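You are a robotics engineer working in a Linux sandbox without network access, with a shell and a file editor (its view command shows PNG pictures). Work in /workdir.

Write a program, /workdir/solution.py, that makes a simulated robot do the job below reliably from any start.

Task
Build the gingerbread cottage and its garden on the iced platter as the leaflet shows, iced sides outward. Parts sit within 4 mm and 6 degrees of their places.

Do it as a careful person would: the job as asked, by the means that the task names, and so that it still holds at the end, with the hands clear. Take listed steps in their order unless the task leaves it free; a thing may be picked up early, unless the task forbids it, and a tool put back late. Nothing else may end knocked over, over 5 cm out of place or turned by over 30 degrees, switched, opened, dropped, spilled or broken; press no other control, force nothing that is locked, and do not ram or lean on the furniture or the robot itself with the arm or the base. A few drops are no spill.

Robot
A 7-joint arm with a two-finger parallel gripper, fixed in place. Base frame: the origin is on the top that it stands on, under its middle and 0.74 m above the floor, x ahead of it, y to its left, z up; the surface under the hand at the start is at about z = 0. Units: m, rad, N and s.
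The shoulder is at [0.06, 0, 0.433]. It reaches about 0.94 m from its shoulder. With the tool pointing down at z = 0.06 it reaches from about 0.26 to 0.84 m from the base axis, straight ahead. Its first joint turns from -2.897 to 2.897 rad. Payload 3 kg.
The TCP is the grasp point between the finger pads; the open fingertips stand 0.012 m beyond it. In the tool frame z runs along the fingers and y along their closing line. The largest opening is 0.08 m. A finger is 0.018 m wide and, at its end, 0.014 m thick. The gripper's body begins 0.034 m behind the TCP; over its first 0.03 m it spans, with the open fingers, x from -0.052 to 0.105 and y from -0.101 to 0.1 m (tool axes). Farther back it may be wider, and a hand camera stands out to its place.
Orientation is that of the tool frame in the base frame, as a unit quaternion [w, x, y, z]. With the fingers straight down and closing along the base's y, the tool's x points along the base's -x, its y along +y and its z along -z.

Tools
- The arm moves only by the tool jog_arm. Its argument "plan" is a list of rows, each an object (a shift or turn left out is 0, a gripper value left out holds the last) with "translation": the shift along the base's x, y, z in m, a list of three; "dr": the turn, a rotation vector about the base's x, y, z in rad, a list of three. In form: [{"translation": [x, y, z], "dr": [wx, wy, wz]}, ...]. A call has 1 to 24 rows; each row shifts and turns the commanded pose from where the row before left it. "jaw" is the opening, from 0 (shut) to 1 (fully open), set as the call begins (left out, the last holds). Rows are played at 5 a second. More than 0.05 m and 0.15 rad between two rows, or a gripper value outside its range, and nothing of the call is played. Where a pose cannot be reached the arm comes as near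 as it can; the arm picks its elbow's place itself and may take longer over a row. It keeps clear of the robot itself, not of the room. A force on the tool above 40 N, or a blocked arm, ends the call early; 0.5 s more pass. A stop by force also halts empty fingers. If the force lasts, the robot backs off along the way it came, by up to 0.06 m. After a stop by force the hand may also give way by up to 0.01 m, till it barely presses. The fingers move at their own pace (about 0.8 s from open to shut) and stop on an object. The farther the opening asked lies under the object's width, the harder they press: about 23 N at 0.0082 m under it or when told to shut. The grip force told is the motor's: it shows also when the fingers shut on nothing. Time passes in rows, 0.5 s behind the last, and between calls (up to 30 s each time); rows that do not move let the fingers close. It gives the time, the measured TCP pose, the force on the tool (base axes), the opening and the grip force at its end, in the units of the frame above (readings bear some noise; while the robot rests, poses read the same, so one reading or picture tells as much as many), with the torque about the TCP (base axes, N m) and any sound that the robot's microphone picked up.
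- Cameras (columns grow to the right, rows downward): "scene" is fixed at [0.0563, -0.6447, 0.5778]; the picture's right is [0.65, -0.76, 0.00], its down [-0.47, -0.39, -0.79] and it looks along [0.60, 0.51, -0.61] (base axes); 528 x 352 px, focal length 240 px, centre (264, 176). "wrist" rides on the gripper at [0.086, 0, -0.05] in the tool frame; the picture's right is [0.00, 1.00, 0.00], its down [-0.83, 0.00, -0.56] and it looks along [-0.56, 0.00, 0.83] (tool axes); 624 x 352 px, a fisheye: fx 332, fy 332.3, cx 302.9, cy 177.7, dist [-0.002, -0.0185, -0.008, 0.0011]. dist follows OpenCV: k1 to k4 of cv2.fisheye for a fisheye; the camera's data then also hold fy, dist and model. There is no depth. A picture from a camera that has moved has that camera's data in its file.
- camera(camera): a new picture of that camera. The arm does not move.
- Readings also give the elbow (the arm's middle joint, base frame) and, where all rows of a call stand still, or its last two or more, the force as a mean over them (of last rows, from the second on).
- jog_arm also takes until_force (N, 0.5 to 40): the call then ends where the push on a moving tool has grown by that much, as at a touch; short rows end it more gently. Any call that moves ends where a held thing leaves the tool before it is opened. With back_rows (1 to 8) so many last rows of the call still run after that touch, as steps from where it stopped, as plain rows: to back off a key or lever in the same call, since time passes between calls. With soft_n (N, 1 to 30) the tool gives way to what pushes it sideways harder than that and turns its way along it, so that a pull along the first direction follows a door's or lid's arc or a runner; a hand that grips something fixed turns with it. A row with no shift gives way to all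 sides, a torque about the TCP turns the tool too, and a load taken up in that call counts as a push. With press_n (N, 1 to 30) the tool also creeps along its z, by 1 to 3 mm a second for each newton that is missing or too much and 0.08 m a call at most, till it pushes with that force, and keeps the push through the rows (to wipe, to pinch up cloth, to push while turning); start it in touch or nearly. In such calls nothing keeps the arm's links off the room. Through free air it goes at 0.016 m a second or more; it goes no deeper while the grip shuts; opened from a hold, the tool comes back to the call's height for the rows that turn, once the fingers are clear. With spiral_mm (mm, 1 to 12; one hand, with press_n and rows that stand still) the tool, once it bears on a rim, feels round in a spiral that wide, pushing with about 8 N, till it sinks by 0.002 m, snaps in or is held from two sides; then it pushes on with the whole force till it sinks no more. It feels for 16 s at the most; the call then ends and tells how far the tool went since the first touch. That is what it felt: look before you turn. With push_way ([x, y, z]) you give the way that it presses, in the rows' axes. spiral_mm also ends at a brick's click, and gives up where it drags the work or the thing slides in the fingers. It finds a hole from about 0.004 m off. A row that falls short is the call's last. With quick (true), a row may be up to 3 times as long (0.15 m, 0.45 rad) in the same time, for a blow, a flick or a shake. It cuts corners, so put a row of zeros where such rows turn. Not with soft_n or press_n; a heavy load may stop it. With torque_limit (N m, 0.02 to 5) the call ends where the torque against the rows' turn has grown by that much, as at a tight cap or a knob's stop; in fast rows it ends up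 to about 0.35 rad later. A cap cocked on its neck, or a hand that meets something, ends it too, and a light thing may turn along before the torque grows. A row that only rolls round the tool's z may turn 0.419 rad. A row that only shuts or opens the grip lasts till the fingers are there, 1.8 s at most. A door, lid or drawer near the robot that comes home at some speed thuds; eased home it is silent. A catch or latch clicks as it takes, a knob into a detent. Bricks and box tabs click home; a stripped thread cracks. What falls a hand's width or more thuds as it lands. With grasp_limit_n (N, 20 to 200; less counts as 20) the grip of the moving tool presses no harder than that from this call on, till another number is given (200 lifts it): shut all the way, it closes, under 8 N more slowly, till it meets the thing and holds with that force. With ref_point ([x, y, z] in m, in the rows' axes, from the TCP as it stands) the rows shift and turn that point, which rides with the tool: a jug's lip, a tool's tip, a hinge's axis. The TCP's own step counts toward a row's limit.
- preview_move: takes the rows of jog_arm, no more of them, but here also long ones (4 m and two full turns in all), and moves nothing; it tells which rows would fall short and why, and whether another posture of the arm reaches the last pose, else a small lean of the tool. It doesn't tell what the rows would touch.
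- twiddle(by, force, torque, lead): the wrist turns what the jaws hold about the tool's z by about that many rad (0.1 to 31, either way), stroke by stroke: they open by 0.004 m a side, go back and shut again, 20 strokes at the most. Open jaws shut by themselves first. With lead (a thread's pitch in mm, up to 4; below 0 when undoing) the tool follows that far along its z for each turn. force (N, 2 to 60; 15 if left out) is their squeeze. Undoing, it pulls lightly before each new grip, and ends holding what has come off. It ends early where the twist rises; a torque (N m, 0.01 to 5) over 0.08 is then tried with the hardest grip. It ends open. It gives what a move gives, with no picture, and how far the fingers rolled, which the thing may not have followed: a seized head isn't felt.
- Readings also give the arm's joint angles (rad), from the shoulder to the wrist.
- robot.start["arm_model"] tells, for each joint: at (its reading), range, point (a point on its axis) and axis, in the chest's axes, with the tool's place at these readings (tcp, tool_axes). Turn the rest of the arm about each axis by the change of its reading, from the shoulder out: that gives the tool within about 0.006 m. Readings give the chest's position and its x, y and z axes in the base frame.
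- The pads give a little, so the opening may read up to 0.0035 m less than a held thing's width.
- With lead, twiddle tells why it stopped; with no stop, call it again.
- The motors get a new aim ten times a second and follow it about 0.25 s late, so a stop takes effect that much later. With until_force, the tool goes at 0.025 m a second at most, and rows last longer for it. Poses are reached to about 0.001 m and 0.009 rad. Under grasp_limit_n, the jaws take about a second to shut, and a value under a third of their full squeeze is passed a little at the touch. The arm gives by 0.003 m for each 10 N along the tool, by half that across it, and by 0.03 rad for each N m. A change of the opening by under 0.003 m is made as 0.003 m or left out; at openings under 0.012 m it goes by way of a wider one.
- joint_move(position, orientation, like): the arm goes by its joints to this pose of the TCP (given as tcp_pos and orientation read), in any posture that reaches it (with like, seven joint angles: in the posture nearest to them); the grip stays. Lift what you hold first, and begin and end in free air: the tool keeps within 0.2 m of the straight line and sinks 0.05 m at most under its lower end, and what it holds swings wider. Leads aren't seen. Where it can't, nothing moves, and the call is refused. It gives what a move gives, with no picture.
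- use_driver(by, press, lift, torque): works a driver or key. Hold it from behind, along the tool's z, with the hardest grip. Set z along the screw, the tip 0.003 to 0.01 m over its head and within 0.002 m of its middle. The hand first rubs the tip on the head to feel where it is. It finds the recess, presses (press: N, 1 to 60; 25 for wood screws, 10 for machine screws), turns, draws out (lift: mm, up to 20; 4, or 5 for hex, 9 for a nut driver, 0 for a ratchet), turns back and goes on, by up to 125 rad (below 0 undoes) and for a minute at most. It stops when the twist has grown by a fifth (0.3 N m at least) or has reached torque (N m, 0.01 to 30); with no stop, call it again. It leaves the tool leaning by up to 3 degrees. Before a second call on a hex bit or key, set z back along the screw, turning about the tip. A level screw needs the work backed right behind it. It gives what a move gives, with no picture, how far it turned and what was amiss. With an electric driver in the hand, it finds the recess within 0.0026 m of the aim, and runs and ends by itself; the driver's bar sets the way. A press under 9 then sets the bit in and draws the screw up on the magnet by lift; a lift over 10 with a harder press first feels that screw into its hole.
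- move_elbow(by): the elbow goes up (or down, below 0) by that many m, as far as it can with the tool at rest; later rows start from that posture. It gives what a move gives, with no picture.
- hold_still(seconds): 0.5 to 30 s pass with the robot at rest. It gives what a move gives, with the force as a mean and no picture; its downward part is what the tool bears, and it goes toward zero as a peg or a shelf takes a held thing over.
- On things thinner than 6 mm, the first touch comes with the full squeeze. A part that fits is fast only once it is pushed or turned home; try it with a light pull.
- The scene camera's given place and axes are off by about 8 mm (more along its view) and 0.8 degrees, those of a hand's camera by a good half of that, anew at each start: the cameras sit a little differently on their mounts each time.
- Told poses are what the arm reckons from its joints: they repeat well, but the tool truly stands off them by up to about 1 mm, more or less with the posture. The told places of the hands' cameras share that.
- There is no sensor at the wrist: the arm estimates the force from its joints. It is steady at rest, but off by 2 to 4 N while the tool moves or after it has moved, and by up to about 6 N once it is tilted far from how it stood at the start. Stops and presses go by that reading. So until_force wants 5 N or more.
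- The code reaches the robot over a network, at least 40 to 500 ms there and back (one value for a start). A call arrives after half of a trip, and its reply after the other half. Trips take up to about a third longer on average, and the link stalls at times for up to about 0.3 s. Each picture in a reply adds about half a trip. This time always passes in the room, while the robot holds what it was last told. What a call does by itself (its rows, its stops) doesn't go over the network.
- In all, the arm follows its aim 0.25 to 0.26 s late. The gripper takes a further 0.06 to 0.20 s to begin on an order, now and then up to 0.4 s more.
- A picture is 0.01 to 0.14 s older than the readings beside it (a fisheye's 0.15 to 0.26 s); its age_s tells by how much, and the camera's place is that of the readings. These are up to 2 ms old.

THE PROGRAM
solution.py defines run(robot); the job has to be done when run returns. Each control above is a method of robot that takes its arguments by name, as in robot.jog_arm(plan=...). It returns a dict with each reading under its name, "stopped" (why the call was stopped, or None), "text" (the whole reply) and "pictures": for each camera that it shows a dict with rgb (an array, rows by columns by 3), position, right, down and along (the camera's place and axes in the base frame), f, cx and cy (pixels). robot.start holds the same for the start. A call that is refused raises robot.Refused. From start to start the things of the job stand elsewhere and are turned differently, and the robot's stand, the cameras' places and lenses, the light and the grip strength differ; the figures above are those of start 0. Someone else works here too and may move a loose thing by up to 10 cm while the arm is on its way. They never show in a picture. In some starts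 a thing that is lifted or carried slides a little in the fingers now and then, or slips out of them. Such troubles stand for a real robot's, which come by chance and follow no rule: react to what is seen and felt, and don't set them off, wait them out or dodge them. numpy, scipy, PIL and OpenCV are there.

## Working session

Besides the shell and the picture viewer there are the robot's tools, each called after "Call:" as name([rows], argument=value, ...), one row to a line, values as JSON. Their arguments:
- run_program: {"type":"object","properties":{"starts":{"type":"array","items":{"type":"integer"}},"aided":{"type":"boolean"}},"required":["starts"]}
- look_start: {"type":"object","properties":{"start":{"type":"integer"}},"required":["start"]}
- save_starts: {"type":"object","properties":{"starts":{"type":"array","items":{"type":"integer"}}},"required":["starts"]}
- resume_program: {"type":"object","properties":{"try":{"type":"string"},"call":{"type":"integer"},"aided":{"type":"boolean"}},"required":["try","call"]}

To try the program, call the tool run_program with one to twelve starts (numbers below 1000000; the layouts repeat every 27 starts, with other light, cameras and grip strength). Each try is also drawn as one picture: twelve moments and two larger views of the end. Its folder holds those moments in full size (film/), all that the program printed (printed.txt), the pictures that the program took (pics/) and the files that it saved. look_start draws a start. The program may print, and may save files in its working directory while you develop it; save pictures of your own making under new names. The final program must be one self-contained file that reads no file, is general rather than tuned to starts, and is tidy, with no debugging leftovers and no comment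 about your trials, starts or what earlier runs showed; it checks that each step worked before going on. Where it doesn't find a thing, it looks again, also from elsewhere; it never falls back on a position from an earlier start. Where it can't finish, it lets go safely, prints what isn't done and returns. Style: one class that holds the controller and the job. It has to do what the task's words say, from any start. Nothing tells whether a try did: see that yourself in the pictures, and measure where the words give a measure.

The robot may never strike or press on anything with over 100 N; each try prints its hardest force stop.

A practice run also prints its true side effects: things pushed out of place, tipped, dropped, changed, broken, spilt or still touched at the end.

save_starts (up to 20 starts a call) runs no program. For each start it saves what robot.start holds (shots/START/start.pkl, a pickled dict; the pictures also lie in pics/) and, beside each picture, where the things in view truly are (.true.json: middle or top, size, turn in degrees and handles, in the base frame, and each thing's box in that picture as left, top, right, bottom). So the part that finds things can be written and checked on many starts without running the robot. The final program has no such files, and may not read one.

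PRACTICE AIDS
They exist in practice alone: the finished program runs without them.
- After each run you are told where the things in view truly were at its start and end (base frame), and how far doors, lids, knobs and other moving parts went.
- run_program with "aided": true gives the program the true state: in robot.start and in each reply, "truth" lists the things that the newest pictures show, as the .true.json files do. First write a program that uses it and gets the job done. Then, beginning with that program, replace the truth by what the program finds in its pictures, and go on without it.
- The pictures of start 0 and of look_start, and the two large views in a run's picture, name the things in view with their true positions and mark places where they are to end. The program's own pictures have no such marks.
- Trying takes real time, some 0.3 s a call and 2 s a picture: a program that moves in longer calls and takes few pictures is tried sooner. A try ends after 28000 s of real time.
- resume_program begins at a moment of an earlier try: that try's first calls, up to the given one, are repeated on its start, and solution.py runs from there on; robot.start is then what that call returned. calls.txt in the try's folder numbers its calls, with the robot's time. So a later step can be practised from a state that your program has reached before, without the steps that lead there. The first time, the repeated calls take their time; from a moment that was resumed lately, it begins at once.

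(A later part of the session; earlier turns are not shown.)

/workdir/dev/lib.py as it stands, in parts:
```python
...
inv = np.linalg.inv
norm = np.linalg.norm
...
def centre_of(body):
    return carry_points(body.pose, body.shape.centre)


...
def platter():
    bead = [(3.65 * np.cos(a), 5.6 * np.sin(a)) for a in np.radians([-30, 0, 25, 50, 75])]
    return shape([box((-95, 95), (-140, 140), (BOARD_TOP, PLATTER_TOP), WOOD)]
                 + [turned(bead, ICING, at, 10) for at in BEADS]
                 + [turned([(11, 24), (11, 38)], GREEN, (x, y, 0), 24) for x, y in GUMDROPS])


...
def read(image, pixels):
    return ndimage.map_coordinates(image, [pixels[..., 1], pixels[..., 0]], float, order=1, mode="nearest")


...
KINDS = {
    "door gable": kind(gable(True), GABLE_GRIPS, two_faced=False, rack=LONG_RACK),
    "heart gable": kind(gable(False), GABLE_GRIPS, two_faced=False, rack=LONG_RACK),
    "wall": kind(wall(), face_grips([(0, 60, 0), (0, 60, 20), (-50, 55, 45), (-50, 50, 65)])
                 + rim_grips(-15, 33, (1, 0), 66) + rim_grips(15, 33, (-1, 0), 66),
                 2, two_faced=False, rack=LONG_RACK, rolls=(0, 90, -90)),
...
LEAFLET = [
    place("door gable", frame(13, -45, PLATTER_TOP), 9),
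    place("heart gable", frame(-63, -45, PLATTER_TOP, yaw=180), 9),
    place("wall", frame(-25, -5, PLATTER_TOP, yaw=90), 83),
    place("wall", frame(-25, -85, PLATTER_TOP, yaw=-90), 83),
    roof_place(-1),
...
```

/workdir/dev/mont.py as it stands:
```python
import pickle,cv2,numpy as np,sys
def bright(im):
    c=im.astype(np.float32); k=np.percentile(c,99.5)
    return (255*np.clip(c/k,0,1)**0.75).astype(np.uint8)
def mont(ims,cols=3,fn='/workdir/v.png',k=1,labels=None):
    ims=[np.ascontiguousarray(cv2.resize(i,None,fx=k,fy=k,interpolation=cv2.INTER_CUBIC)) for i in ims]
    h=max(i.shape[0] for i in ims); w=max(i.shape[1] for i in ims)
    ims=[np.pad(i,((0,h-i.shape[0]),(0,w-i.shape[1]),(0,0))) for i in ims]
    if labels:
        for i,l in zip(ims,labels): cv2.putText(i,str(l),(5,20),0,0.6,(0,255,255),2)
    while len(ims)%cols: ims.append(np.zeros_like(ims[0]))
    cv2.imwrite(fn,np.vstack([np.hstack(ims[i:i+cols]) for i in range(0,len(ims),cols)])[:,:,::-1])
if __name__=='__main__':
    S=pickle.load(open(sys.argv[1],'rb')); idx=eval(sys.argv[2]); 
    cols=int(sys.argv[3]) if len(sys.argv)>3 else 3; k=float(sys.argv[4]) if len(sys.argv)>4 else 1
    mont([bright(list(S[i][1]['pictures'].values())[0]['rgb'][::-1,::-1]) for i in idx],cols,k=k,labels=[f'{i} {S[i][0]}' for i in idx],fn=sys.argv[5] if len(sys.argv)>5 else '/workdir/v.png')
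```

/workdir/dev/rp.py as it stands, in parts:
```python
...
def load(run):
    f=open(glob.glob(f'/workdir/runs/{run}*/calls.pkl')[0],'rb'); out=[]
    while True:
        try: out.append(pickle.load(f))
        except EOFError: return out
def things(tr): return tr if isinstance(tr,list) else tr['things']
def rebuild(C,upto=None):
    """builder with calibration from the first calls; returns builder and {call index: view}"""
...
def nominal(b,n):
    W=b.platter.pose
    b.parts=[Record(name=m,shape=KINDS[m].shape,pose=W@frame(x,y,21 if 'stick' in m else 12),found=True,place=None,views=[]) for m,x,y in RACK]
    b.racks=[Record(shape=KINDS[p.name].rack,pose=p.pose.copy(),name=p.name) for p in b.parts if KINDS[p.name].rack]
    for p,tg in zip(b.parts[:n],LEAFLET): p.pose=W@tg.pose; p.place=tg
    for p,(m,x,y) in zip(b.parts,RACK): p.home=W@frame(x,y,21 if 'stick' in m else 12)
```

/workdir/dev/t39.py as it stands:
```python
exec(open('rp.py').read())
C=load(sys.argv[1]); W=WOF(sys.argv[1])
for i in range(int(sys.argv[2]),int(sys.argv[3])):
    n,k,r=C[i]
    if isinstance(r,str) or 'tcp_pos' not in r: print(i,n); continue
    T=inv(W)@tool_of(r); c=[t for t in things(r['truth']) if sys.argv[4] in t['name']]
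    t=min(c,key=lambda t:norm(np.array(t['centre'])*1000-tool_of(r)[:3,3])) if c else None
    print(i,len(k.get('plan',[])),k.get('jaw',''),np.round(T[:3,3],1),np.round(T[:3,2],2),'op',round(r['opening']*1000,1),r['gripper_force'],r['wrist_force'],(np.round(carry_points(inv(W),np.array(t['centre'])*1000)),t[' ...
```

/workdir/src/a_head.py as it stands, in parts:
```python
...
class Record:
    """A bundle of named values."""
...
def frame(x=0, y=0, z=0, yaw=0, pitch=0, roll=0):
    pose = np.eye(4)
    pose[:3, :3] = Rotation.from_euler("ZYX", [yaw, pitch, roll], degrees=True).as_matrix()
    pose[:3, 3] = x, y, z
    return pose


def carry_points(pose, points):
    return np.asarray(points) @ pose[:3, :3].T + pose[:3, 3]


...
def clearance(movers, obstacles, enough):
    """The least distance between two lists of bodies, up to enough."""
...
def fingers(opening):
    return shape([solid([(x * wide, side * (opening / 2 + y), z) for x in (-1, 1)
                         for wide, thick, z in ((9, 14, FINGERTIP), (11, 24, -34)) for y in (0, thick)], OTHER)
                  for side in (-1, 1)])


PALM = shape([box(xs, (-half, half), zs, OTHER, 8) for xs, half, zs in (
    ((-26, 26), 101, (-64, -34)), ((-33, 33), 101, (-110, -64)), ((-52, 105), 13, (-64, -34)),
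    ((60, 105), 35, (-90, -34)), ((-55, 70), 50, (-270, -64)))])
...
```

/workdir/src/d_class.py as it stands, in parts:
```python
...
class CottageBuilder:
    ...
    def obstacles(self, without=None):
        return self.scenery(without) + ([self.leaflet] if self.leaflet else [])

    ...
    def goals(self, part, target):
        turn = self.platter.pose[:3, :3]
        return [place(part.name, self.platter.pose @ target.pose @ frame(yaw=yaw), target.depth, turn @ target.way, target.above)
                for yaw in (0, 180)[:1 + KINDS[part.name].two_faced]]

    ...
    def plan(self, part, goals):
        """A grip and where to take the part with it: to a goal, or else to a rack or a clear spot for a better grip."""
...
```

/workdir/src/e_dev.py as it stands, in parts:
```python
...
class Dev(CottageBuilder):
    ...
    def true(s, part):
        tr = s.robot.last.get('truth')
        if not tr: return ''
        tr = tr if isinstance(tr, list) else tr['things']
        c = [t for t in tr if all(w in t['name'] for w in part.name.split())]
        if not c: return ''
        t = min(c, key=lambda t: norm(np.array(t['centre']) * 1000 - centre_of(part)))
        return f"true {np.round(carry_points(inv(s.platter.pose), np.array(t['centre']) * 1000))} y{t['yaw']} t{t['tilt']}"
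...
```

```bash
cd /workdir/dev; grep "plan fork" ../runs/029_start4/log.txt | cut -c1-150; cat > t41.py <<'E'
exec(open('rp.py').read())
for run in ('029_start4','029_start1','029_start22','029_start11','029_start0'):
    C=load(run); del C[40:]; b=rebuild(C); print(run)
    for n in range(13):
        nominal(b,n); tg=LEAFLET[n]
        p=min((p for p in b.parts if p.name==tg.name and not p.place),key=lambda p:norm(centre_of(p)[:2])); t=time.time()
        try: h,g=b.plan(p,b.goals(p,tg)); print(' ',p.name[:4],'F' if h.by_faces else 'RIM',*np.round(h.pose[1:3,3]).astype(int),int(round(np.degrees(np.arcsin(h.pose[1,2])))),'ok' if norm((inv(b.platter.pose)@g.pose-tg.pose)[:3,3])<1 else 'VIA',end=';')
        except Stuck: print(p.name,'NOPLAN',end=';')
    print()
E
OMP_NUM_THREADS=1 python3 t41.py
```

```text
[201 421] plan forked tree grip [11.  0. 62.] [-0.57  0.   -0.82] [0. 1. 0.] goal [-40. 100.  24.   0.  -0.   0.] 0.1
029_start4
  door F 0 98 0 ok;  hear F 0 98 0 ok;  wall F 0 60 0 ok;  wall F 0 60 0 ok;  roof F 0 73 0 ok;  roof F -59 55 42 ok;  cand F 0 14 0 ok;forked tree NOPLAN;  arch RIM 0 62 0 ok;  fenc F -22 33 28 ok;  fenc F -22 33 28 ok;  yell F 0 57 0 ok;  pink F 0 57 0 ok;
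029_start1
  door F 0 98 0 ok;  hear F 0 98 0 ok;  wall F 0 60 0 ok;  wall F 0 60 0 ok;  roof F 0 73 0 ok;  roof F -59 55 42 ok;  cand F 0 14 0 ok;forked tree NOPLAN;  arch RIM 0 62 0 ok;  fenc F -22 33 28 ok;  fenc F -22 33 28 ok;  yell F 0 57 0 ok;  pink F 0 57 15 ok;
029_start22
  door F 0 98 0 ok;  hear F 0 98 0 ok;  wall F 0 60 0 ok;  wall F 0 60 0 ok;  roof F 0 73 0 ok;  roof F -59 55 42 ok;  cand F 0 14 0 ok;forked tree NOPLAN;  arch RIM 0 62 0 ok;  fenc F -22 33 28 ok;  fenc F -22 33 28 ok;  yell F 0 57 0 ok;  pink F 0 57 0 ok;
029_start11
  door F 0 98 0 ok;  hear F 0 98 0 ok;  wall F 0 60 0 ok;  wall F 0 60 0 ok;  roof F 0 73 0 ok;  roof F -59 55 42 ok;  cand F 0 14 0 ok;forked tree NOPLAN;  arch RIM 0 62 0 ok;  fenc F -22 33 28 ok;  fenc F -22 33 28 ok;  yell F 0 57 0 ok;  pink F 0 57 0 ok;
029_start0
  door F 0 98 0 ok;  hear F 0 98 0 ok;  wall F 0 60 0 ok;  wall F 0 60 0 ok;  roof F 0 73 0 ok;  roof F -59 55 42 ok;  cand F 0 14 0 ok;forked tree NOPLAN;  arch RIM 0 62 0 ok;  fenc F -22 33 28 ok;  fenc F -22 33 28 ok;  yell F 0 57 0 ok;  pink F 0 57 15 ok;
```

```bash
cd /workdir/dev; cat > t42.py <<'E'
exec(open('rp.py').read())
C=load('029_start0'); del C[40:]; b=rebuild(C)
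for n in (7,8):
  nominal(b,n); p=b.parts[n]
  for h in KINDS[p.name].grips:
    if not h.by_faces or h.pose[0,1]<0: continue
    for nm,pose in [('start',p.pose)]+[('goal',g.pose) for g in b.goals(p,LEAFLET[n])]:
        tool=pose@h.pose; print(nm,end=' ')
        for k,sh in (('F',fingers(20)),('P',PALM)):
            for i,o in enumerate(b.obstacles(p)):
                c=clearance([Record(shape=sh,pose=tool)],[o],1)
                if c<1: print(k,getattr(o,'name','leaf' if o is b.leaflet else i),round(c,1),end='; ')
    print('|',h.pose[1:3,3],np.round(h.pose[1,2],2))
import json
for f in sorted(glob.glob('/workdir/shots/*/pics/*scene*.true.json'))+sorted(glob.glob('/workdir/shots/*/*scene*.true.json')):
    T=things(json.load(open(f))); L=[t for t in T if 'leaflet' in t['name']]; Pl=[t for t in T if 'platter' in t['name']]
    if L and Pl:
        W=frame(*np.array(Pl[0]['centre'][:2])*1000,0,Pl[0]['yaw']-90); print(np.round(carry_points(inv(W),np.array(L[0]['centre'])*1000)[:2]).astype(int),round(L[0]['yaw']-Pl[0]['yaw']),end=' ')
E
OMP_NUM_THREADS=1 python3 t42.py; diff <(sed -n '/def can_hold/,/def /p' ../src_v1/d_class.py) <(sed -n '/def can_hold/,/def /p' ../src/d_class.py); grep -n "LEAFLET_ROOM =" -A1 ../src_v1/a_head.py; grep -n "PALM =" -A2 ../src_v1/a_head.py
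```

```text
start P leaf -0.6; goal goal | [-16.  72.] 0.0
start P leaf -0.7; goal goal P roof 0.5; | [16. 72.] -0.0
start P leaf -4.1; goal goal | [-16.  72.] 0.26
start P arched tree -5.3; P leaf -4.3; goal goal P heart gable -10.3; P roof -3.2; P candy stick -0.3; | [16. 72.] -0.26
start P leaf -8.4; goal goal | [-16.  72.] 0.5
start P arched tree -22.1; P leaf -8.6; goal goal P heart gable -16.0; P wall -6.9; P roof -2.0; | [16. 72.] -0.5
start P leaf -16.6; goal P door gable -1.0; P heart gable -10.4; P roof -10.0; P roof -18.2; P candy stick -22.5; goal | [-16.  68.] 0.77
start P arched tree -0.6; P arched tree -22.5; P leaf -16.9; goal goal P door gable -1.0; P heart gable -25.4; P wall -17.5; P roof -25.0; P roof -33.2; P candy stick -37.5; | [16. 68.] -0.77
start P leaf -0.9; goal goal | [-16.  72.] 0.0
start P leaf -0.9; goal goal | [16. 72.] -0.0
start P leaf -4.3; goal F forked tree 0.2; goal F forked tree 0.2; | [-16.  72.] 0.26
start P leaf -1.4; goal F forked tree 0.2; goal F forked tree 0.2; | [16. 72.] -0.26
start P leaf -8.6; goal F forked tree -1.8; goal F forked tree -1.8; | [-16.  72.] 0.5
start P leaf -1.3; goal F forked tree -1.8; P leaf -4.2; goal F forked tree -1.8; | [16. 72.] -0.5
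start P leaf -16.8; goal F forked tree -3.0; P door gable -0.2; P roof -3.2; goal F forked tree -3.0; P roof 0.9; P leaf -49.0; | [-16.  68.] 0.77
start P leaf -0.5; goal F forked tree -3.0; P roof 0.9; P leaf -62.8; goal F forked tree -3.0; P 0 -2.9; P door gable -0.2; P roof -3.2; | [16. 68.] -0.77
[-269  -17] -5 [-264  112] -1 [-276   47] 2 [-272   45] 0 [-249  128] -3 [-249   -2] -3 [-254  -73] -1 [-268  -35] 3 [-280   33] 2 [-248   14] 2 [-248   20] 3 [-276   42] -1 [-268  -35] 3 [-243   66] 0 [-243   66] 0 [-263   30] 0 [-248   37] 2 [-275   66] -3 [-267   10] -4 [-245  -62] 1 [-259  -13] -1 [-276   47] 2 [-263   30] 0 [-248   37] 2 [-269   49] -1 [-275   66] -3 [-268   10] -4 8c8
<     def plan(self, part, target):
---
>     def holds(self, part, pose):
220:LEAFLET_ROOM = shape([solid([(x, y, z) for y in (-300, 350) for x, z in ((-128, 0), (-262, 268), (-420, 268), (-420, 0))],
221-                            OTHER, 15)])
216:PALM = shape([box(xs, (-half, half), zs, OTHER, 8) for xs, half, zs in (
217-    ((-26, 26), 101, (-64, -34)), ((-33, 33), 101, (-110, -64)), ((-52, 105), 13, (-64, -34)),
218-    ((60, 105), 35, (-90, -34)), ((-55, 70), 50, (-270, -64)))])
```

```bash
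cd /workdir/dev; for a in "012_start1 148 152 gable" "013_start7 147 151 gable" "015_start4 327 331 lolli" "022_start10 35 39 yellow" "022_start11 28 32 yellow" "022_start14 33 37 yellow" "022_start23 28 32 yellow"; do echo $a; python3 t39.py $a 2>&1 | cut -c1-190; done; grep -h "plan" ../runs/012_start1/log.txt ../runs/013_start7/log.txt | head -5 | cut -c1-100
```

```text
012_start1 148 152 gable
148 camera
149 5  [ -83.5 -283.8  125.4] [-0.01 -0.   -1.  ] op 7.3 19.7 [1.0, -0.6, -1.8] (array([ -84., -285.,   87.]), 90.0, 0) 
150 24  [-66.7 -94.  142.5] [ 0.01 -0.   -1.  ] op 0.0 0.0 [1.9, -0.8, -0.1] (array([ 14., -45.,  83.]), 90.0, 0) stopped in row 23: the held thing left the tool; the command
151 1 0.3125 [-66.8 -94.1 142.4] [ 0.01 -0.   -1.  ] op 24.9 0.0 [1.5, -1.0, -0.1] (array([ 14., -45.,  83.]), 90.0, 0) 
013_start7 147 151 gable
147 camera
148 5  [ -0.5 249.6  88.5] [-0.  0. -1.] op 6.0 23.2 [2.0, -1.3, 0.0] (array([ 13., -44.,  83.]), 90.0, 0) 
149 24  [ -2.1 232.1  91. ] [ 0.    0.01 -1.  ] op 0.7 0.0 [1.4, 0.0, -0.4] (array([ 13., -44.,  83.]), 90.0, 0) stopped in row 4: the held thing left the tool; the commande
150 1 0.3125 [ -2.  232.2  91.1] [ 0.    0.01 -1.  ] op 24.7 0.0 [1.5, 0.0, 0.8] (array([ 13., -44.,  83.]), 90.0, 0) 
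015_start4 327 331 lolli
327 3 0 [ 80.1 358.7  66.8] [ 0.  0. -1.] op 6.8 19.3 [-0.5, 0.4, 0.3] (array([ 81., 361.,  46.]), 45.0, 1) 
328 6  [ 80.  358.8  91.2] [ 0.  0. -1.] op 6.8 19.5 [0.0, 0.2, -1.6] (array([ 81., 361.,  71.]), 45.0, 1) 
329 23  [ 70.9 304.  143.1] [ 0.  0. -1.] op 0.0 0.1 [0.3, -0.3, -0.9] (array([ 51., 354.,  16.]), -12.0, 90) stopped in row 7: the held thing left the tool; the commande
Traceback (most recent call last):
  File "/workdir/dev/t39.py", line 4, in <module>
    n,k,r=C[i]
          ~^^^
IndexError: list index out of range
022_start10 35 39 yellow
35 6  [ -0.4 360.6  92.1] [ 0.01 -0.01 -1.  ] op 7.2 5.2 [-0.9, 1.3, -2.5] (array([ -1., 360.,  51.]), 90.0, 0) 
36 24  [ 22.  252.6 108.2] [-0.01 -0.01 -1.  ] op 7.2 5.3 [-0.2, 2.7, -1.8] (array([ 32., 251.,  69.]), -50.0, 22) 
37 24  [ 31.2 209.1 108.9] [-0.01  0.01 -1.  ] op 4.6 0.0 [-0.5, 2.5, -1.2] (array([ 30., 231.,  18.]), -157.0, 83) stopped in row 9: the held thing left the tool; the commande
38 5  [ 31.6 209.  230.9] [-0.01  0.01 -1.  ] op 4.6 0.0 [-0.9, 1.0, -0.4] (array([ 30., 231.,  18.]), -157.0, 83) 
022_start11 28 32 yellow
28 7  [  0.  360.6 104.7] [-0.    0.01 -1.  ] op 24.1 0.1 [-0.6, 0.4, 0.2] (array([  0., 360.,  46.]), 90.0, 0) 
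29 9  [ -0.3 360.4  69.6] [-0.    0.01 -1.  ] op 24.1 0.0 [-0.2, 0.3, 0.5] (array([  0., 360.,  46.]), 90.0, 0) 
30 3 0.0775 [  0.  360.4  69.9] [-0.01  0.01 -1.  ] op 7.3 2.6 [0.1, -0.3, 1.0] (array([  0., 360.,  46.]), 90.0, 0) stopped in row 3: the held thing left the tool; the commande
31 3  [ -0.1 360.2  70. ] [-0.01  0.01 -1.  ] op 5.6 35.8 [0.2, 0.4, 2.2] (array([  0., 360.,  46.]), 90.0, 1) 
022_start14 33 37 yellow
33 3  [  0.  360.1  69.7] [ 0.  0. -1.] op 6.3 24.1 [-0.7, 1.9, 2.7] (array([  0., 360.,  46.]), 90.0, 0) 
34 6  [  0.  359.8  91.8] [ 0.  0. -1.] op 6.3 24.3 [-1.2, 1.7, 0.6] (array([  0., 360.,  68.]), 90.0, 0) 
35 24  [  6.8 324.3 122.2] [-0.  0. -1.] op 6.7 0.1 [0.6, 1.0, 0.4] (array([  7., 323.,  46.]), 49.0, 10) stopped in row 9: the held thing left the tool; the commande
36 8  [ 25.  345.8 122.6] [ 0.    0.26 -0.97] op 6.7 0.1 [-1.0, -0.2, 0.3] (array([  7., 323.,  46.]), 49.0, 10) 
022_start23 28 32 yellow
28 6  [ -0.5 359.6 103. ] [-0.    0.01 -1.  ] op 24.0 0.1 [-0.4, 1.1, 1.6] (array([  0., 360.,  46.]), 90.0, 0) 
29 8  [ -0.6 359.4  69.2] [ 0.  0. -1.] op 24.0 0.0 [0.4, -0.3, 1.7] (array([  0., 360.,  46.]), 90.0, 0) 
30 3 0.0775 [ -0.6 359.4  69.3] [ 0.  0. -1.] op 6.0 23.3 [0.0, -0.5, 2.1] (array([  0., 360.,  46.]), 90.0, 0) stopped in row 3: the held thing left the tool; the commande
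31 3  [ -0.6 359.4  69.3] [ 0.  0. -1.] op 6.0 23.2 [0.0, -0.3, 2.1] (array([  0., 360.,  46.]), 90.0, 0) 
[93 163] plan door gable grip [ 0.  0. 98.] [ 0.  0. -1.] [1. 0. 0.] goal [ 13. -45.  24.   0.  -0. 
[131 242] plan heart gable grip [ 0.  0. 98.] [ 0.  0. -1.] [1. 0. 0.] goal [-63. -45.  24.  -0.  -0
[62 85] plan door gable grip [ 0.  0. 98.] [ 0.  0. -1.] [1. 0. 0.] goal [ 13. -45.  24.  -0.  -0.  
[95 160] plan heart gable grip [ 0.  0. 98.] [ 0.  0. -1.] [1. 0. 0.] goal [-63. -45.  24.  -0.   0.
[132 217] plan wall grip [ 0.  0. 60.] [ 0.  0. -1.] [1. 0. 0.] goal [-25.  -5.  24.   0.  -0.  90.]
```

```bash
cd /workdir; ls; ls src; wc -l src/*.py; cat src/mk.sh
```

```text
dev
m_scene.png
m_wrist.png
pics
runs
shots
solution.py
src
src_v1
src_v2
src_v3
start0
tab.py
tab2.py
v.png
v2.png
a_head.py
b_cam.py
c_kit.py
c_search.py
d_class.py
e_dev.py
e_run.py
mk.sh
x0.py
x1.py
x2.py
x3.py
x4.py
x5.py
x6.py
xx.py
  230 src/a_head.py
  182 src/b_cam.py
   95 src/c_kit.py
  144 src/c_search.py
  726 src/d_class.py
   73 src/e_dev.py
    4 src/e_run.py
   10 src/x0.py
   21 src/x1.py
   43 src/x2.py
   54 src/x3.py
   46 src/x4.py
    9 src/x5.py
   39 src/x6.py
   49 src/xx.py
 1725 total
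cd /workdir/src; cat a_head.py b_cam.py c_kit.py c_search.py d_class.py > ../dev/lib.py; cat ../dev/lib.py ${1:-e_dev.py} $2 > ../solution.py; python3 -c "import ast;ast.parse(open('/workdir/solution.py').read())"
```

```bash
cd /workdir; cat src/a_head.py src/b_cam.py
```

```text
"""Builds the gingerbread cottage and its garden on the iced platter.

Lengths are in mm, poses are 4 x 4 matrices in the base frame.  Every part is a union of
convex solids; the same model serves to find it in the hand camera's pictures, to keep the
hand clear of it and to check where it sits.  A part's frame has its origin in the middle of
its foot, x out of its iced face, y along its foot and z up.  The platter's frame has its
origin on the table under its middle, x toward the garden front and y along its long side.
"""
from collections import Counter
from contextlib import suppress
from functools import lru_cache
from itertools import combinations, product

import cv2
import numpy as np
from scipy import ndimage
from scipy.optimize import least_squares
from scipy.spatial import ConvexHull
from scipy.spatial.transform import Rotation

inv = np.linalg.inv
norm = np.linalg.norm
UP = np.array([0.0, 0.0, 1.0])


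class Record:
    """A bundle of named values."""

    def __init__(self, **values):
        self.__dict__.update(values)


def frame(x=0, y=0, z=0, yaw=0, pitch=0, roll=0):
    pose = np.eye(4)
    pose[:3, :3] = Rotation.from_euler("ZYX", [yaw, pitch, roll], degrees=True).as_matrix()
    pose[:3, 3] = x, y, z
    return pose


def carry_points(pose, points):
    return np.asarray(points) @ pose[:3, :3].T + pose[:3, 3]


def shifted(pose, shift):
    return frame(*shift) @ pose


def twist(step, about=(0, 0, 0)):
    """The motion by step (a shift and a rotation vector) about a point."""
    pose = np.eye(4)
    pose[:3, :3] = cv2.Rodrigues(np.array(step[3:], float))[0]
    pose[:3, 3] = step[:3] + np.asarray(about) - pose[:3, :3] @ about
    return pose


def turn_between(start, end):
    return Rotation.from_matrix(end[:3, :3] @ start[:3, :3].T).as_rotvec()


def motion(start, end):
    return np.r_[(end - start)[:3, 3], turn_between(start, end)]


def gap(first, second, at=(0, 0, 0)):
    """Distance (mm, at a point of the body) and angle (degrees) between two poses."""
    return (norm(carry_points(first, at) - carry_points(second, at)),
            np.degrees(norm(turn_between(first, second))))


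def unit(vectors):
    return vectors / np.maximum(norm(vectors, axis=-1, keepdims=True), 1e-9)


# ---------------------------------------------------------------- shapes

DOUGH, ICING, GREEN, YELLOW, PINK, WOOD, BOARD, OTHER, PALE = range(9)


def solid(corners, colour, step=2.5):
    """A convex solid: its planes, and points along its edges with the two faces that meet there."""
    hull = ConvexHull(corners)
    edges = []
    for i, neighbours in enumerate(hull.neighbors):
        for k, j in enumerate(neighbours):
            first, second = hull.equations[i, :3], hull.equations[j, :3]
            if i < j and first @ second < 0.9999:
                a, b = hull.points[np.delete(hull.simplices[i], k)]
                count = int(np.ceil(norm(b - a) / step))
                edges += [(a + (b - a) * (n + 0.5) / count, unit(b - a), first, second) for n in range(count)]
    centre = (hull.min_bound + hull.max_bound) / 2
    return Record(planes=np.unique(hull.equations.round(5), axis=0), edges=np.array(edges), colour=colour,
                  corners=hull.points[hull.vertices], low=hull.min_bound, high=hull.max_bound,
                  centre=centre, radius=norm(hull.points - centre, axis=1).max())


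def box(xs, ys, zs, colour, step=4):
    return solid(list(product(xs, ys, zs)), colour, step)


def slab(outline, colour=DOUGH, half=4.0, bevel=0.8):
    """A convex piece of a plate with bevelled edges, from its outline in (y, z)."""
    outline = np.array(outline, float)
    outline = outline[ConvexHull(outline).vertices]
    along = unit(np.roll(outline, -1, 0) - outline)
    after = along[:, ::-1] * [-1, 1]
    before = np.roll(after, 1, 0)
    inset = outline + bevel * (before + after) / (1 + (before * after).sum(1, keepdims=True))
    return solid([(side * x, y, z) for side in (-1, 1) for x, ring in ((half - bevel, outline), (half, inset))
                  for y, z in ring], colour)


def turned(profile, colour, at=(0, 0, 0), sides=16):
    """A solid of revolution about z, from (radius, z) pairs."""
    angles = np.arange(sides) * 2 * np.pi / sides
    return solid([(r * np.cos(a) + at[0], r * np.sin(a) + at[1], z + at[2]) for r, z in profile for a in angles], colour)


def mirrored(*outlines):
    return [slab([(side * y, z) for y, z in outline]) for outline in outlines for side in (-1, 1)]


def rectangle(y0, y1, z0, z1):
    return [(y0, z0), (y1, z0), (y1, z1), (y0, z1)]


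def depth_inside(solids, points):
    """How deep points lie in a union of solids (below zero: about how far outside)."""
    return np.max([-(points @ s.planes[:, :3].T + s.planes[:, 3]).max(-1) for s in solids], axis=0)


def shape(solids):
    edges = np.concatenate([s.edges for s in solids])
    colours = np.concatenate([np.full(len(s.edges), s.colour) for s in solids])
    corners = np.concatenate([s.corners for s in solids])
    low, high = corners.min(0), corners.max(0)
    cloud = np.r_[corners, edges[:, 0]]
    cloud = cloud[np.unique(np.round(cloud / 2), axis=0, return_index=True)[1]]
    return Record(solids=solids, edges=edges, colours=colours, corners=corners, cloud=cloud, low=low, high=high,
                  centre=(low + high) / 2, radius=norm(high - low) / 2)


def clearance(movers, obstacles, enough):
    """The least distance between two lists of bodies, up to enough."""
    for mover, obstacle in product(movers, obstacles):
        apart = norm(centre_of(mover) - centre_of(obstacle)) - mover.shape.radius - obstacle.shape.radius
        for one, other in ((mover, obstacle), (obstacle, mover)) if apart < enough else ():
            points = carry_points(inv(other.pose) @ one.pose, one.shape.cloud)
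            points = points[((points > other.shape.low - enough) & (points < other.shape.high + enough)).all(1)]
            if len(points):
                low, high = points.min(0) - max(enough, 0), points.max(0) + max(enough, 0)
                near = [s for s in other.shape.solids if (s.high > low).all() and (s.low < high).all()]
                enough = min(enough, -depth_inside(near, points).max()) if near else enough
    return enough


def centre_of(body):
    return carry_points(body.pose, body.shape.centre)


def gable(door):
    middle = [slab([(-35.3, 45), (35.3, 45), (35.3, 82.7), (0, 118), (-35.3, 82.7)])]
    sides = mirrored([(44.7, 0), (62, 0), (62, 56), (44.7, 73.3)], [(60, 51), (70.3, 61.3), (65, 66.6), (54.7, 56.3)])
    if door:
        return shape(middle + sides + mirrored(rectangle(13, 62, 0, 32), rectangle(13, 35.3, 0, 60),
                                               [(13, 34), (20, 34), (20, 50), (2, 50), (2, 45)]))
    return shape(middle + sides + [slab(rectangle(-62, 62, 0, 32)), slab(rectangle(-35.3, 35.3, 0, 60))])


def wall():
    return shape([slab(rectangle(-58, 58, 34, 66)), slab(rectangle(-33.3, 33.3, 0, 66))] + mirrored(rectangle(42.7, 58, 0, 66)))


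def tree(forked):
    crown = [(28 * np.cos(a), 60 + 28 * np.sin(a)) for a in np.radians(np.linspace(-80.3, 80.3, 13))]
    sides = mirrored(crown[:-1] + [(7, 87), (4.7, 85)], rectangle(4.7, 12, 0, 45), [(4.7, 0), (22, 0), (22, 10), (12, 20), (4.7, 20)])
    bridge = rectangle(-12, 12, 0, 43) if forked else [(-12, 45), (12, 45), (12, 84), (4.7, 87.6), (-4.7, 87.6), (-12, 84)]
    return shape(sides + [slab(bridge)])


def fence():
    pickets = [slab([(y - 7.5, 0), (y + 7.5, 0), (y + 7.5, 29.5), (y, 38.5), (y - 7.5, 29.5)]) for y in (-22.5, -7.5, 7.5, 22.5)]
    return shape(pickets + [slab(rectangle(-30, 30, 0, 29.5))])


def lollipop(colour):
    head = [(13 * np.sin(a), 55 + 13 * np.cos(a)) for a in np.radians(np.arange(0, 360, 45))]
    return shape([slab(head, colour, half=3.3), turned([(1.3, 0), (2.5, 3), (2.5, 45)], ICING)])


def candy_stick():
    angles = np.radians(np.arange(0, 360, 15))
    return shape([solid([(6 * np.sin(a), y, 6 + 6 * np.cos(a)) for y in (-60, 60) for a in angles], ICING)])


def rails(half):
    return shape([solid([(side * x, y, z) for y in (-half, half) for x, z in ((4.7, 0), (4.7, 10), (12.7, 10), (12.7, 0))],
                        WOOD) for side in (-1, 1)])


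SOCKETS = [(-63, -45, 66.2), (13, -45, 66.2), (-40, 100, 26.1), (73, -95, 34.2), (73, 5, 34.2)]
GUMDROPS = [(60, 75), (40, 118)]
BOARD_TOP, PLATTER_TOP = 12.0, 24.0
BEADS = np.array([(x + dx, y + end * (half - dy), 26.8) for x, y, half in SOCKETS for end in (-1, 1)
                  for dx, dy in [(side * 8.1, 6.5 + 4.3 * k) for side in (-1, 1) for k in range(3)]
                  + [(5.1 * k, 0) for k in (-1, 0, 1)]])


def platter():
    bead = [(3.65 * np.cos(a), 5.6 * np.sin(a)) for a in np.radians([-30, 0, 25, 50, 75])]
    return shape([box((-95, 95), (-140, 140), (BOARD_TOP, PLATTER_TOP), WOOD)]
                 + [turned(bead, ICING, at, 10) for at in BEADS]
                 + [turned([(11, 24), (11, 38)], GREEN, (x, y, 0), 24) for x, y in GUMDROPS])


FINGERTIP = 12.0  # how far the fingers reach beyond the TCP


@lru_cache(maxsize=None)
def fingers(opening):
    return shape([solid([(x * wide, side * (opening / 2 + y), z) for x in (-1, 1)
                         for wide, thick, z in ((9, 14, FINGERTIP), (11, 24, -34)) for y in (0, thick)], OTHER)
                  for side in (-1, 1)])


PALM = shape([box(xs, (-half, half), zs, OTHER, 8) for xs, half, zs in (
    ((-26, 26), 101, (-64, -34)), ((-33, 33), 101, (-110, -64)), ((-52, 105), 13, (-64, -34)),
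    ((60, 105), 35, (-90, -34)), ((-55, 70), 50, (-270, -64)))])
ARM_LINK = shape([turned([(40, -55), (70, -20), (70, 20), (40, 55)], OTHER, sides=6)])
LEAFLET_ROOM = shape([solid([(x, y, z) for y in (-300, 350) for x, z in ((-128, 0), (-262, 268), (-420, 268), (-420, 0))],
                            OTHER, 15)])


# ---------------------------------------------------------------- pictures

def make_view(picture, mount):
    """A hand camera picture with its lens and its pose, corrected by the camera's mounting error."""
    u, _, v = np.linalg.svd(np.array([picture["right"], picture["down"], picture["along"]]).T)
    told = frame(*np.array(picture["position"]) * 1000)
    told[:3, :3] = u @ v
    return Record(told=told, pose=told @ mount, rgb=np.asarray(picture["rgb"]),
                  focal=np.array([picture["f"], picture.get("fy", picture["f"])]),
                  middle=np.array([picture["cx"], picture["cy"]]), lens=np.r_[np.array(picture["dist"])[::-1], 1])


def project(view, points):
    local = (points - view.pose[:3, 3]) @ view.pose[:3, :3]
    radius = np.maximum(np.hypot(local[..., 0], local[..., 1]), 1e-9)
    angle = np.minimum(np.arctan2(radius, local[..., 2]), 1.45)
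    return local[..., :2] * (angle * np.polyval(view.lens, angle * angle) / radius)[..., None] * view.focal + view.middle


def rays_of(view, pixels):
    flat = (pixels - view.middle) / view.focal
    angle = bent = norm(flat, axis=-1)
    for _ in range(6):
        angle = bent / np.polyval(view.lens, np.minimum(angle, 1.45) ** 2)
    return np.concatenate([unit(flat) * np.sin(angle)[..., None], np.cos(angle)[..., None]], -1) @ view.pose[:3, :3].T


def in_picture(view, pixels, border=3):
    return ((pixels > border) & (pixels < np.array(view.rgb.shape[1::-1]) - 1 - border)).all(-1)


def read(image, pixels):
    return ndimage.map_coordinates(image, [pixels[..., 1], pixels[..., 0]], float, order=1, mode="nearest")


def cast(eye, rays, bodies):
    """Distance to, body index of and colour of what each ray meets first."""
    depth, owner, colour = np.full(len(rays), np.inf), np.full(len(rays), -1), np.full(len(rays), OTHER)

    def passing(origin, directions, ball):
        toward = ball.centre - origin
        return np.flatnonzero(directions @ toward > np.sqrt(toward @ toward - ball.radius ** 2)
                              if norm(toward) > ball.radius else np.ones(len(directions), bool))

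    for index, body in enumerate(bodies):
        origin, local = carry_points(inv(body.pose), eye), rays @ body.pose[:3, :3]
        near = passing(origin, local, body.shape)
        local = local[near]
        for piece in body.shape.solids if len(near) else []:
            some = passing(origin, local, piece)
            if len(some):
                rate = local[some] @ piece.planes[:, :3].T
                reach = -(piece.planes[:, :3] @ origin + piece.planes[:, 3]) / np.where(rate == 0, 1e-12, rate)
                enter, leave = np.where(rate < 0, reach, 0).max(1), np.where(rate >= 0, reach, np.inf).min(1)
                hit = (enter < leave) & (enter < depth[near[some]])
                which = near[some[hit]]
                depth[which], owner[which], colour[which] = enter[hit], index, piece.colour
    return depth, owner, colour


def render(view, bodies, step=2):
    """What the model expects at every step-th pixel."""
    rows, columns = view.rgb.shape[:2]
    pixels = np.stack(np.meshgrid(np.arange(0, columns, step), np.arange(0, rows, step)), -1)
    layers = cast(view.pose[:3, 3], rays_of(view, pixels.reshape(-1, 2)), bodies)
    return [layer.reshape(pixels.shape[:2]) for layer in layers]


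def ramp(value, low, high):
    return np.clip((value - low) / (high - low), 0, 1)


def classify(view, board_colour):
    """Adds to a view how much each pixel looks like each colour of the kit, judged against the board.

    BOARD and PALE tell dough and icing from the board by hue alone, which also holds in the shade.
    """
    view.tone = (cv2.GaussianBlur(np.float32(view.rgb), (0, 0), 0.7) + 2) / np.float32(board_colour + 2)
    red, blue = (np.log(view.tone[..., k] / view.tone[..., 1]) for k in (0, 2))
    green = ramp(-red, 0.02, 0.2) * ramp(-blue, 0.1, 0.35)
    foliage = np.minimum(cv2.dilate(green, np.ones((7, 7))), ramp(-blue, 0.15, 0.35))
    view.like = {BOARD: np.maximum(ramp(red, 0.08, 0.33), foliage), PALE: ramp(red + blue, 0.05, 0.22), GREEN: green,
                 DOUGH: np.maximum(ramp(red, 0.46, 0.58) * ramp(-blue, 0.18, 0.38), foliage),
                 ICING: ramp(-red, -0.45, -0.3) * ramp(np.log(view.tone[..., 2]), -0.5, 0.7),
                 YELLOW: ramp(-blue, 0.5, 0.85) * ramp(-red, -0.56, -0.46) * ramp(red, 0.1, 0.25),
                 PINK: ramp(red, 0.45, 0.65) * ramp(blue, 0.12, 0.3)}
    return view


def outline_of(view, body, bodies):
    """The body's silhouette points that stand out against what lies behind them."""
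    eye = view.pose[:3, 3]
    edges = body.shape.edges @ body.pose[:3, :3].T
    sight = edges[:, 0] + body.pose[:3, 3] - eye
    keep = ((edges[:, 2] * sight).sum(1) * (edges[:, 3] * sight).sum(1) < 0) & (body.shape.colours < WOOD)
    edges, sight, colours = edges[keep], sight[keep], body.shape.colours[keep]
    normal = np.cross(edges[:, 1], unit(sight))
    keep = (norm(normal, axis=1) > 0.25) & in_picture(view, project(view, eye + sight))
    edges, sight, colours, normal = edges[keep], sight[keep], colours[keep], unit(normal[keep])
    normal *= np.sign((normal * (edges[:, 2] + edges[:, 3])).sum(1))[:, None]
    distance = norm(sight, axis=1)
    aside = normal * distance[:, None] / view.focal[0]
    depth, _, colour = cast(eye, unit(np.r_[sight - 0.3 * aside, sight + 2 * aside]), bodies)
    depth, behind = depth.reshape(2, -1), colour.reshape(2, -1)[1]
    keep = (depth[0] > distance - 10) & (depth[1] > distance - 0.5) & (behind != colours)
    colours = np.select([behind != BOARD, colours == DOUGH, colours == ICING], [colours, BOARD, PALE], colours)
    return eye + sight[keep], normal[keep], edges[keep, 1], colours[keep]


def match_outline(view, body, bodies, reach):
    """Looks for the silhouette in the picture, up to reach pixels across it."""
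    points, normal, tangent, colours = outline_of(view, body, bodies)
    pixels = project(view, points)
    across = unit(project(view, points + 0.1 * tangent) - pixels)[:, ::-1] * [1, -1]
    scale = ((project(view, points + 0.1 * normal) - pixels) * across).sum(1) / 0.1
    across, scale = across * np.sign(scale)[:, None], abs(scale)
    steps = np.arange(-reach - 2, reach + 2.01, 0.5)
    lines = pixels[:, None] + steps[:, None] * across[:, None]
    like = np.zeros(lines.shape[:2])
    for colour in np.unique(colours):
        like[colours == colour] = read(view.like[colour], lines[colours == colour])
    tone = np.stack([read(view.tone[..., k], lines) for k in range(3)], -1)
    drop = np.clip(like[:, :-6] - like[:, 6:], 0, 1)
    sharp = norm(tone[:, 2:-4] - tone[:, 4:-2], axis=-1) * np.minimum(drop, 0.4)
    steps = steps[3:-3]
    best = np.clip((drop * np.sqrt(sharp) * np.exp(-0.5 * (steps / reach) ** 2)).argmax(1), 2, len(steps) - 3)
    rows = np.arange(len(best))
    best = np.clip(best - 2 + sharp[rows[:, None], best[:, None] + np.arange(-2, 3)].argmax(1), 1, len(steps) - 2)
    a, b, c = (sharp[rows, best + k] for k in (-1, 0, 1))
    offset = steps[best] + np.clip(0.25 * (a - c) / np.minimum(a - 2 * b + c, -1e-9), -0.5, 0.5)
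    found = (drop[rows, best] > 0.25) & (b >= a) & (b >= c)
    return Record(points=points[found], normal=normal[found], scale=scale[found], offset=offset[found],
                  expected=len(points), all=pixels)


def hand_in(view):
    return Record(shape=view.fingers, pose=view.pose @ view.to_tool)


def fit(views, free, scenery, reaches=(6, 4, 3, 2), drift=(1.0, 0.002)):
    """Moves the free bodies till their silhouettes lie on the pictures' edges.

    free lists (body, slack): the body may give by about slack (mm and rad along its own axes).
    Each view may give by drift, as the arm's told pose is a little off.  Notes in each body how
    many of its silhouette points should show, and how many and what share of them then lie on an edge.
    """
    first_view = 6 * len(free)
    slack = np.concatenate([give for _, give in free] + [np.repeat(drift, 3)] * len(views))
    total = np.zeros(len(slack))
    for reach in reaches:
        rows, offsets = [], []
        for k, view in enumerate(views):
            bodies = scenery + [body for body, _ in free] + [hand_in(view)]
            for i, (body, _) in enumerate(free):
                seen = match_outline(view, body, bodies, reach)
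                pull = seen.normal * seen.scale[:, None]

                def moving(axes, about):
                    return np.c_[pull @ axes, np.cross(seen.points - about, pull) @ axes]

                row = np.zeros((len(pull), len(slack)))
                row[:, 6 * i:6 * i + 6] = moving(body.pose[:3, :3], centre_of(body))
                row[:, first_view + 6 * k:first_view + 6 * k + 6] = -moving(view.pose[:3, :3], view.pose[:3, 3])
                rows.append(row)
                offsets.append(seen.offset)
        rows, offsets = np.concatenate(rows) * slack, np.concatenate(offsets)
        step = np.zeros(len(slack))
        for spread in np.geomspace(reach, max(0.6, reach / 5), 8):
            weighted = rows.T / (1 + ((offsets - rows @ step) / spread) ** 2) ** 2 / 2
            step = np.linalg.solve(weighted @ rows + np.eye(len(slack)), weighted @ offsets - total)
        total += step
        step = (step * slack).reshape(-1, 6)
        for (body, _), move in zip(free, step):
            body.pose = body.pose @ twist(move, body.shape.centre)
        for view, move in zip(views, step[len(free):]):
            view.pose = view.pose @ twist(move)
    for body, _ in free:
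        seen = [match_outline(view, body, scenery + [b for b, _ in free] + [hand_in(view)], 3) for view in views]
        body.matched, body.expected = sum((abs(s.offset) < 1.2).sum() for s in seen), sum(s.expected for s in seen)
        body.share = body.matched / max(1, body.expected)
```

```bash
cd /workdir; cat src/c_kit.py
```

```text
# ---------------------------------------------------------------- the kit and the leaflet's steps

def grip(at, along, closing, width):
    """A way to hold a part: the tool's pose in the part's frame, and the width between the pads."""
    pose = frame(*at)
    pose[:3, :3] = np.array([np.cross(closing, along), closing, along]).T
    return Record(pose=pose, width=width, by_faces=abs(closing[0]) > 0.9)


def face_grips(spots, width=8):
    """Grips on the two faces, from (y, z, lean of the fingers in the part's plane)."""
    return [grip((0, mirror * y, z), np.array([0, mirror * np.sin(np.radians(lean)), -np.cos(np.radians(lean))]),
                 np.array([side, 0, 0]), width)
            for y, z, lean in spots for mirror in ((1, -1) if y or lean else (1,)) for side in (1, -1)]


def rim_grips(y, z, toward, width, leans=(45, 35, 55, 0)):
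    """Grips across the rim for a part that lies flat: the fingers lean toward a direction in its plane and end at (y, z)."""
    grips, toward = [], np.array([0, *toward])
    for lean, face, side in product(np.radians(leans), (1, -1), (1, -1)):
        out = np.array([face, 0, 0])
        along, ahead = toward * np.sin(lean) - out * np.cos(lean), toward * np.cos(lean) + out * np.sin(lean)
        heel = [0, y, z] - 3.2 * out - toward * 7.2 / max(np.tan(lean), 0.4)
        grips.append(grip(heel + 9 * ahead - FINGERTIP * along, along, side * np.cross(out, toward), width))
    return grips


def kind(body_shape, grips, count=1, colour=DOUGH, two_faced=True, rack=None, rolls=(0,)):
    """A kind of part; rolls are the turns in its own plane at which it stands in a rack."""
    return Record(shape=body_shape, grips=grips, count=count, colour=colour, two_faced=two_faced, rack=rack, rolls=rolls)


GABLE_GRIPS = (face_grips([(0, 98, 0), (0, 98, 20), (-10, 90, 40), (-25, 70, 65)]) + rim_grips(0, 74.5, (0, -1), 70.6)
               + rim_grips(52, 33.3, (-1, 0), 66.6, [0]) + rim_grips(-52, 33.3, (1, 0), 66.6, [0]))
TREE_GRIPS = (face_grips([(-16, 72, 0), (-16, 72, 15), (-16, 72, 30), (-16, 68, 50)]) + rim_grips(0, 52, (0, -1), 56)
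              + rim_grips(5, 52.5, (0.57, -0.82), 56, [0]) + rim_grips(-5, 52.5, (-0.57, -0.82), 56, [0]))
LOLLIPOP_GRIPS = (face_grips([(0, 57, lean) for lean in (0, 15, 25, 35, 50)], 6.6) + rim_grips(0, 47, (0, -1), 26)
                  + rim_grips(0, 24, (0, -1), 5, [0]))
LONG_RACK, SHORT_RACK = rails(56), rails(26)
HOLDER = shape([turned([(10, 0), (10, 16)], WOOD)])
KINDS = {
    "door gable": kind(gable(True), GABLE_GRIPS, two_faced=False, rack=LONG_RACK),
    "heart gable": kind(gable(False), GABLE_GRIPS, two_faced=False, rack=LONG_RACK),
    "wall": kind(wall(), face_grips([(0, 60, 0), (0, 60, 20), (-50, 55, 45), (-50, 50, 65)])
                 + rim_grips(-15, 33, (1, 0), 66) + rim_grips(15, 33, (-1, 0), 66),
                 2, two_faced=False, rack=LONG_RACK, rolls=(0, 90, -90)),
    "roof": kind(shape([slab(rectangle(-60, 60, 0, 81))]),
                 face_grips([(0, 73, 0), (0, 73, 20), (-59, 55, 42), (-59, 55, 55), (-59, 45, 70)]),
                 2, two_faced=False, rack=LONG_RACK, rolls=(0, 90, -90)),
    "candy stick": kind(candy_stick(), face_grips([(0, 13.5, 0), (0, 14.5, 15), (0, 15.5, 30)], 12), colour=ICING),
    "forked tree": kind(tree(True), TREE_GRIPS, rack=SHORT_RACK),
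    "arched tree": kind(tree(False), TREE_GRIPS, rack=SHORT_RACK),
    "fence": kind(fence(), face_grips([(-8, 29, 0), (-8, 30, 15), (-22, 33, 28), (-20, 29, 40), (-20, 27, 50), (-20, 27, 60)])
                  + rim_grips(0, 13, (0, -1), 60) + rim_grips(9, 19.2, (1, 0), 38.5, [0]), 2, rack=SHORT_RACK),
    "yellow lollipop": kind(lollipop(YELLOW), LOLLIPOP_GRIPS, colour=YELLOW, rack=HOLDER),
    "pink lollipop": kind(lollipop(PINK), LOLLIPOP_GRIPS, colour=PINK, rack=HOLDER),
}
LOOK_ALIKES = [{"door gable", "heart gable"}, {"forked tree", "arched tree"}]


def rolled_upright(stick):
    """The pose of a round stick, rolled about its length till its z points up."""
    pose, across = np.eye(4), unit(np.cross(stick.pose[:3, 1], UP))
    pose[:3] = np.array([across, stick.pose[:3, 1], np.cross(across, stick.pose[:3, 1]), centre_of(stick)]).T
    return pose @ frame(*-stick.shape.centre)


def place(name, pose, depth, way=UP, above=(0, 0, 0)):
    """Where a part belongs.  It comes in against way, is guided for the last depth mm,
    and first lands by above (in its own axes) off its place."""
    return Record(name=name, pose=pose, depth=depth, way=np.array(way), above=np.array(above))


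def roof_place(side):
    pose = frame(-25, -45 + side * 60.8, 86.8, yaw=90 * side, pitch=-45)
    return place("roof", pose, 10, pose[:3, 0], (0, 0, 3))


LEAFLET = [
    place("door gable", frame(13, -45, PLATTER_TOP), 9),
    place("heart gable", frame(-63, -45, PLATTER_TOP, yaw=180), 9),
    place("wall", frame(-25, -5, PLATTER_TOP, yaw=90), 83),
    place("wall", frame(-25, -85, PLATTER_TOP, yaw=-90), 83),
    roof_place(-1),
    roof_place(1),
    place("candy stick", frame(-25, -45, 144, yaw=90), 8),
    place("forked tree", frame(-40, 100, PLATTER_TOP), 9),
    place("arched tree", frame(-40, 100, PLATTER_TOP, yaw=90), 88),
    place("fence", frame(73, 5, PLATTER_TOP), 9),
    place("fence", frame(73, -95, PLATTER_TOP), 9),
    place("yellow lollipop", frame(*GUMDROPS[0], PLATTER_TOP), 14),
    place("pink lollipop", frame(*GUMDROPS[1], PLATTER_TOP), 14),
]
```

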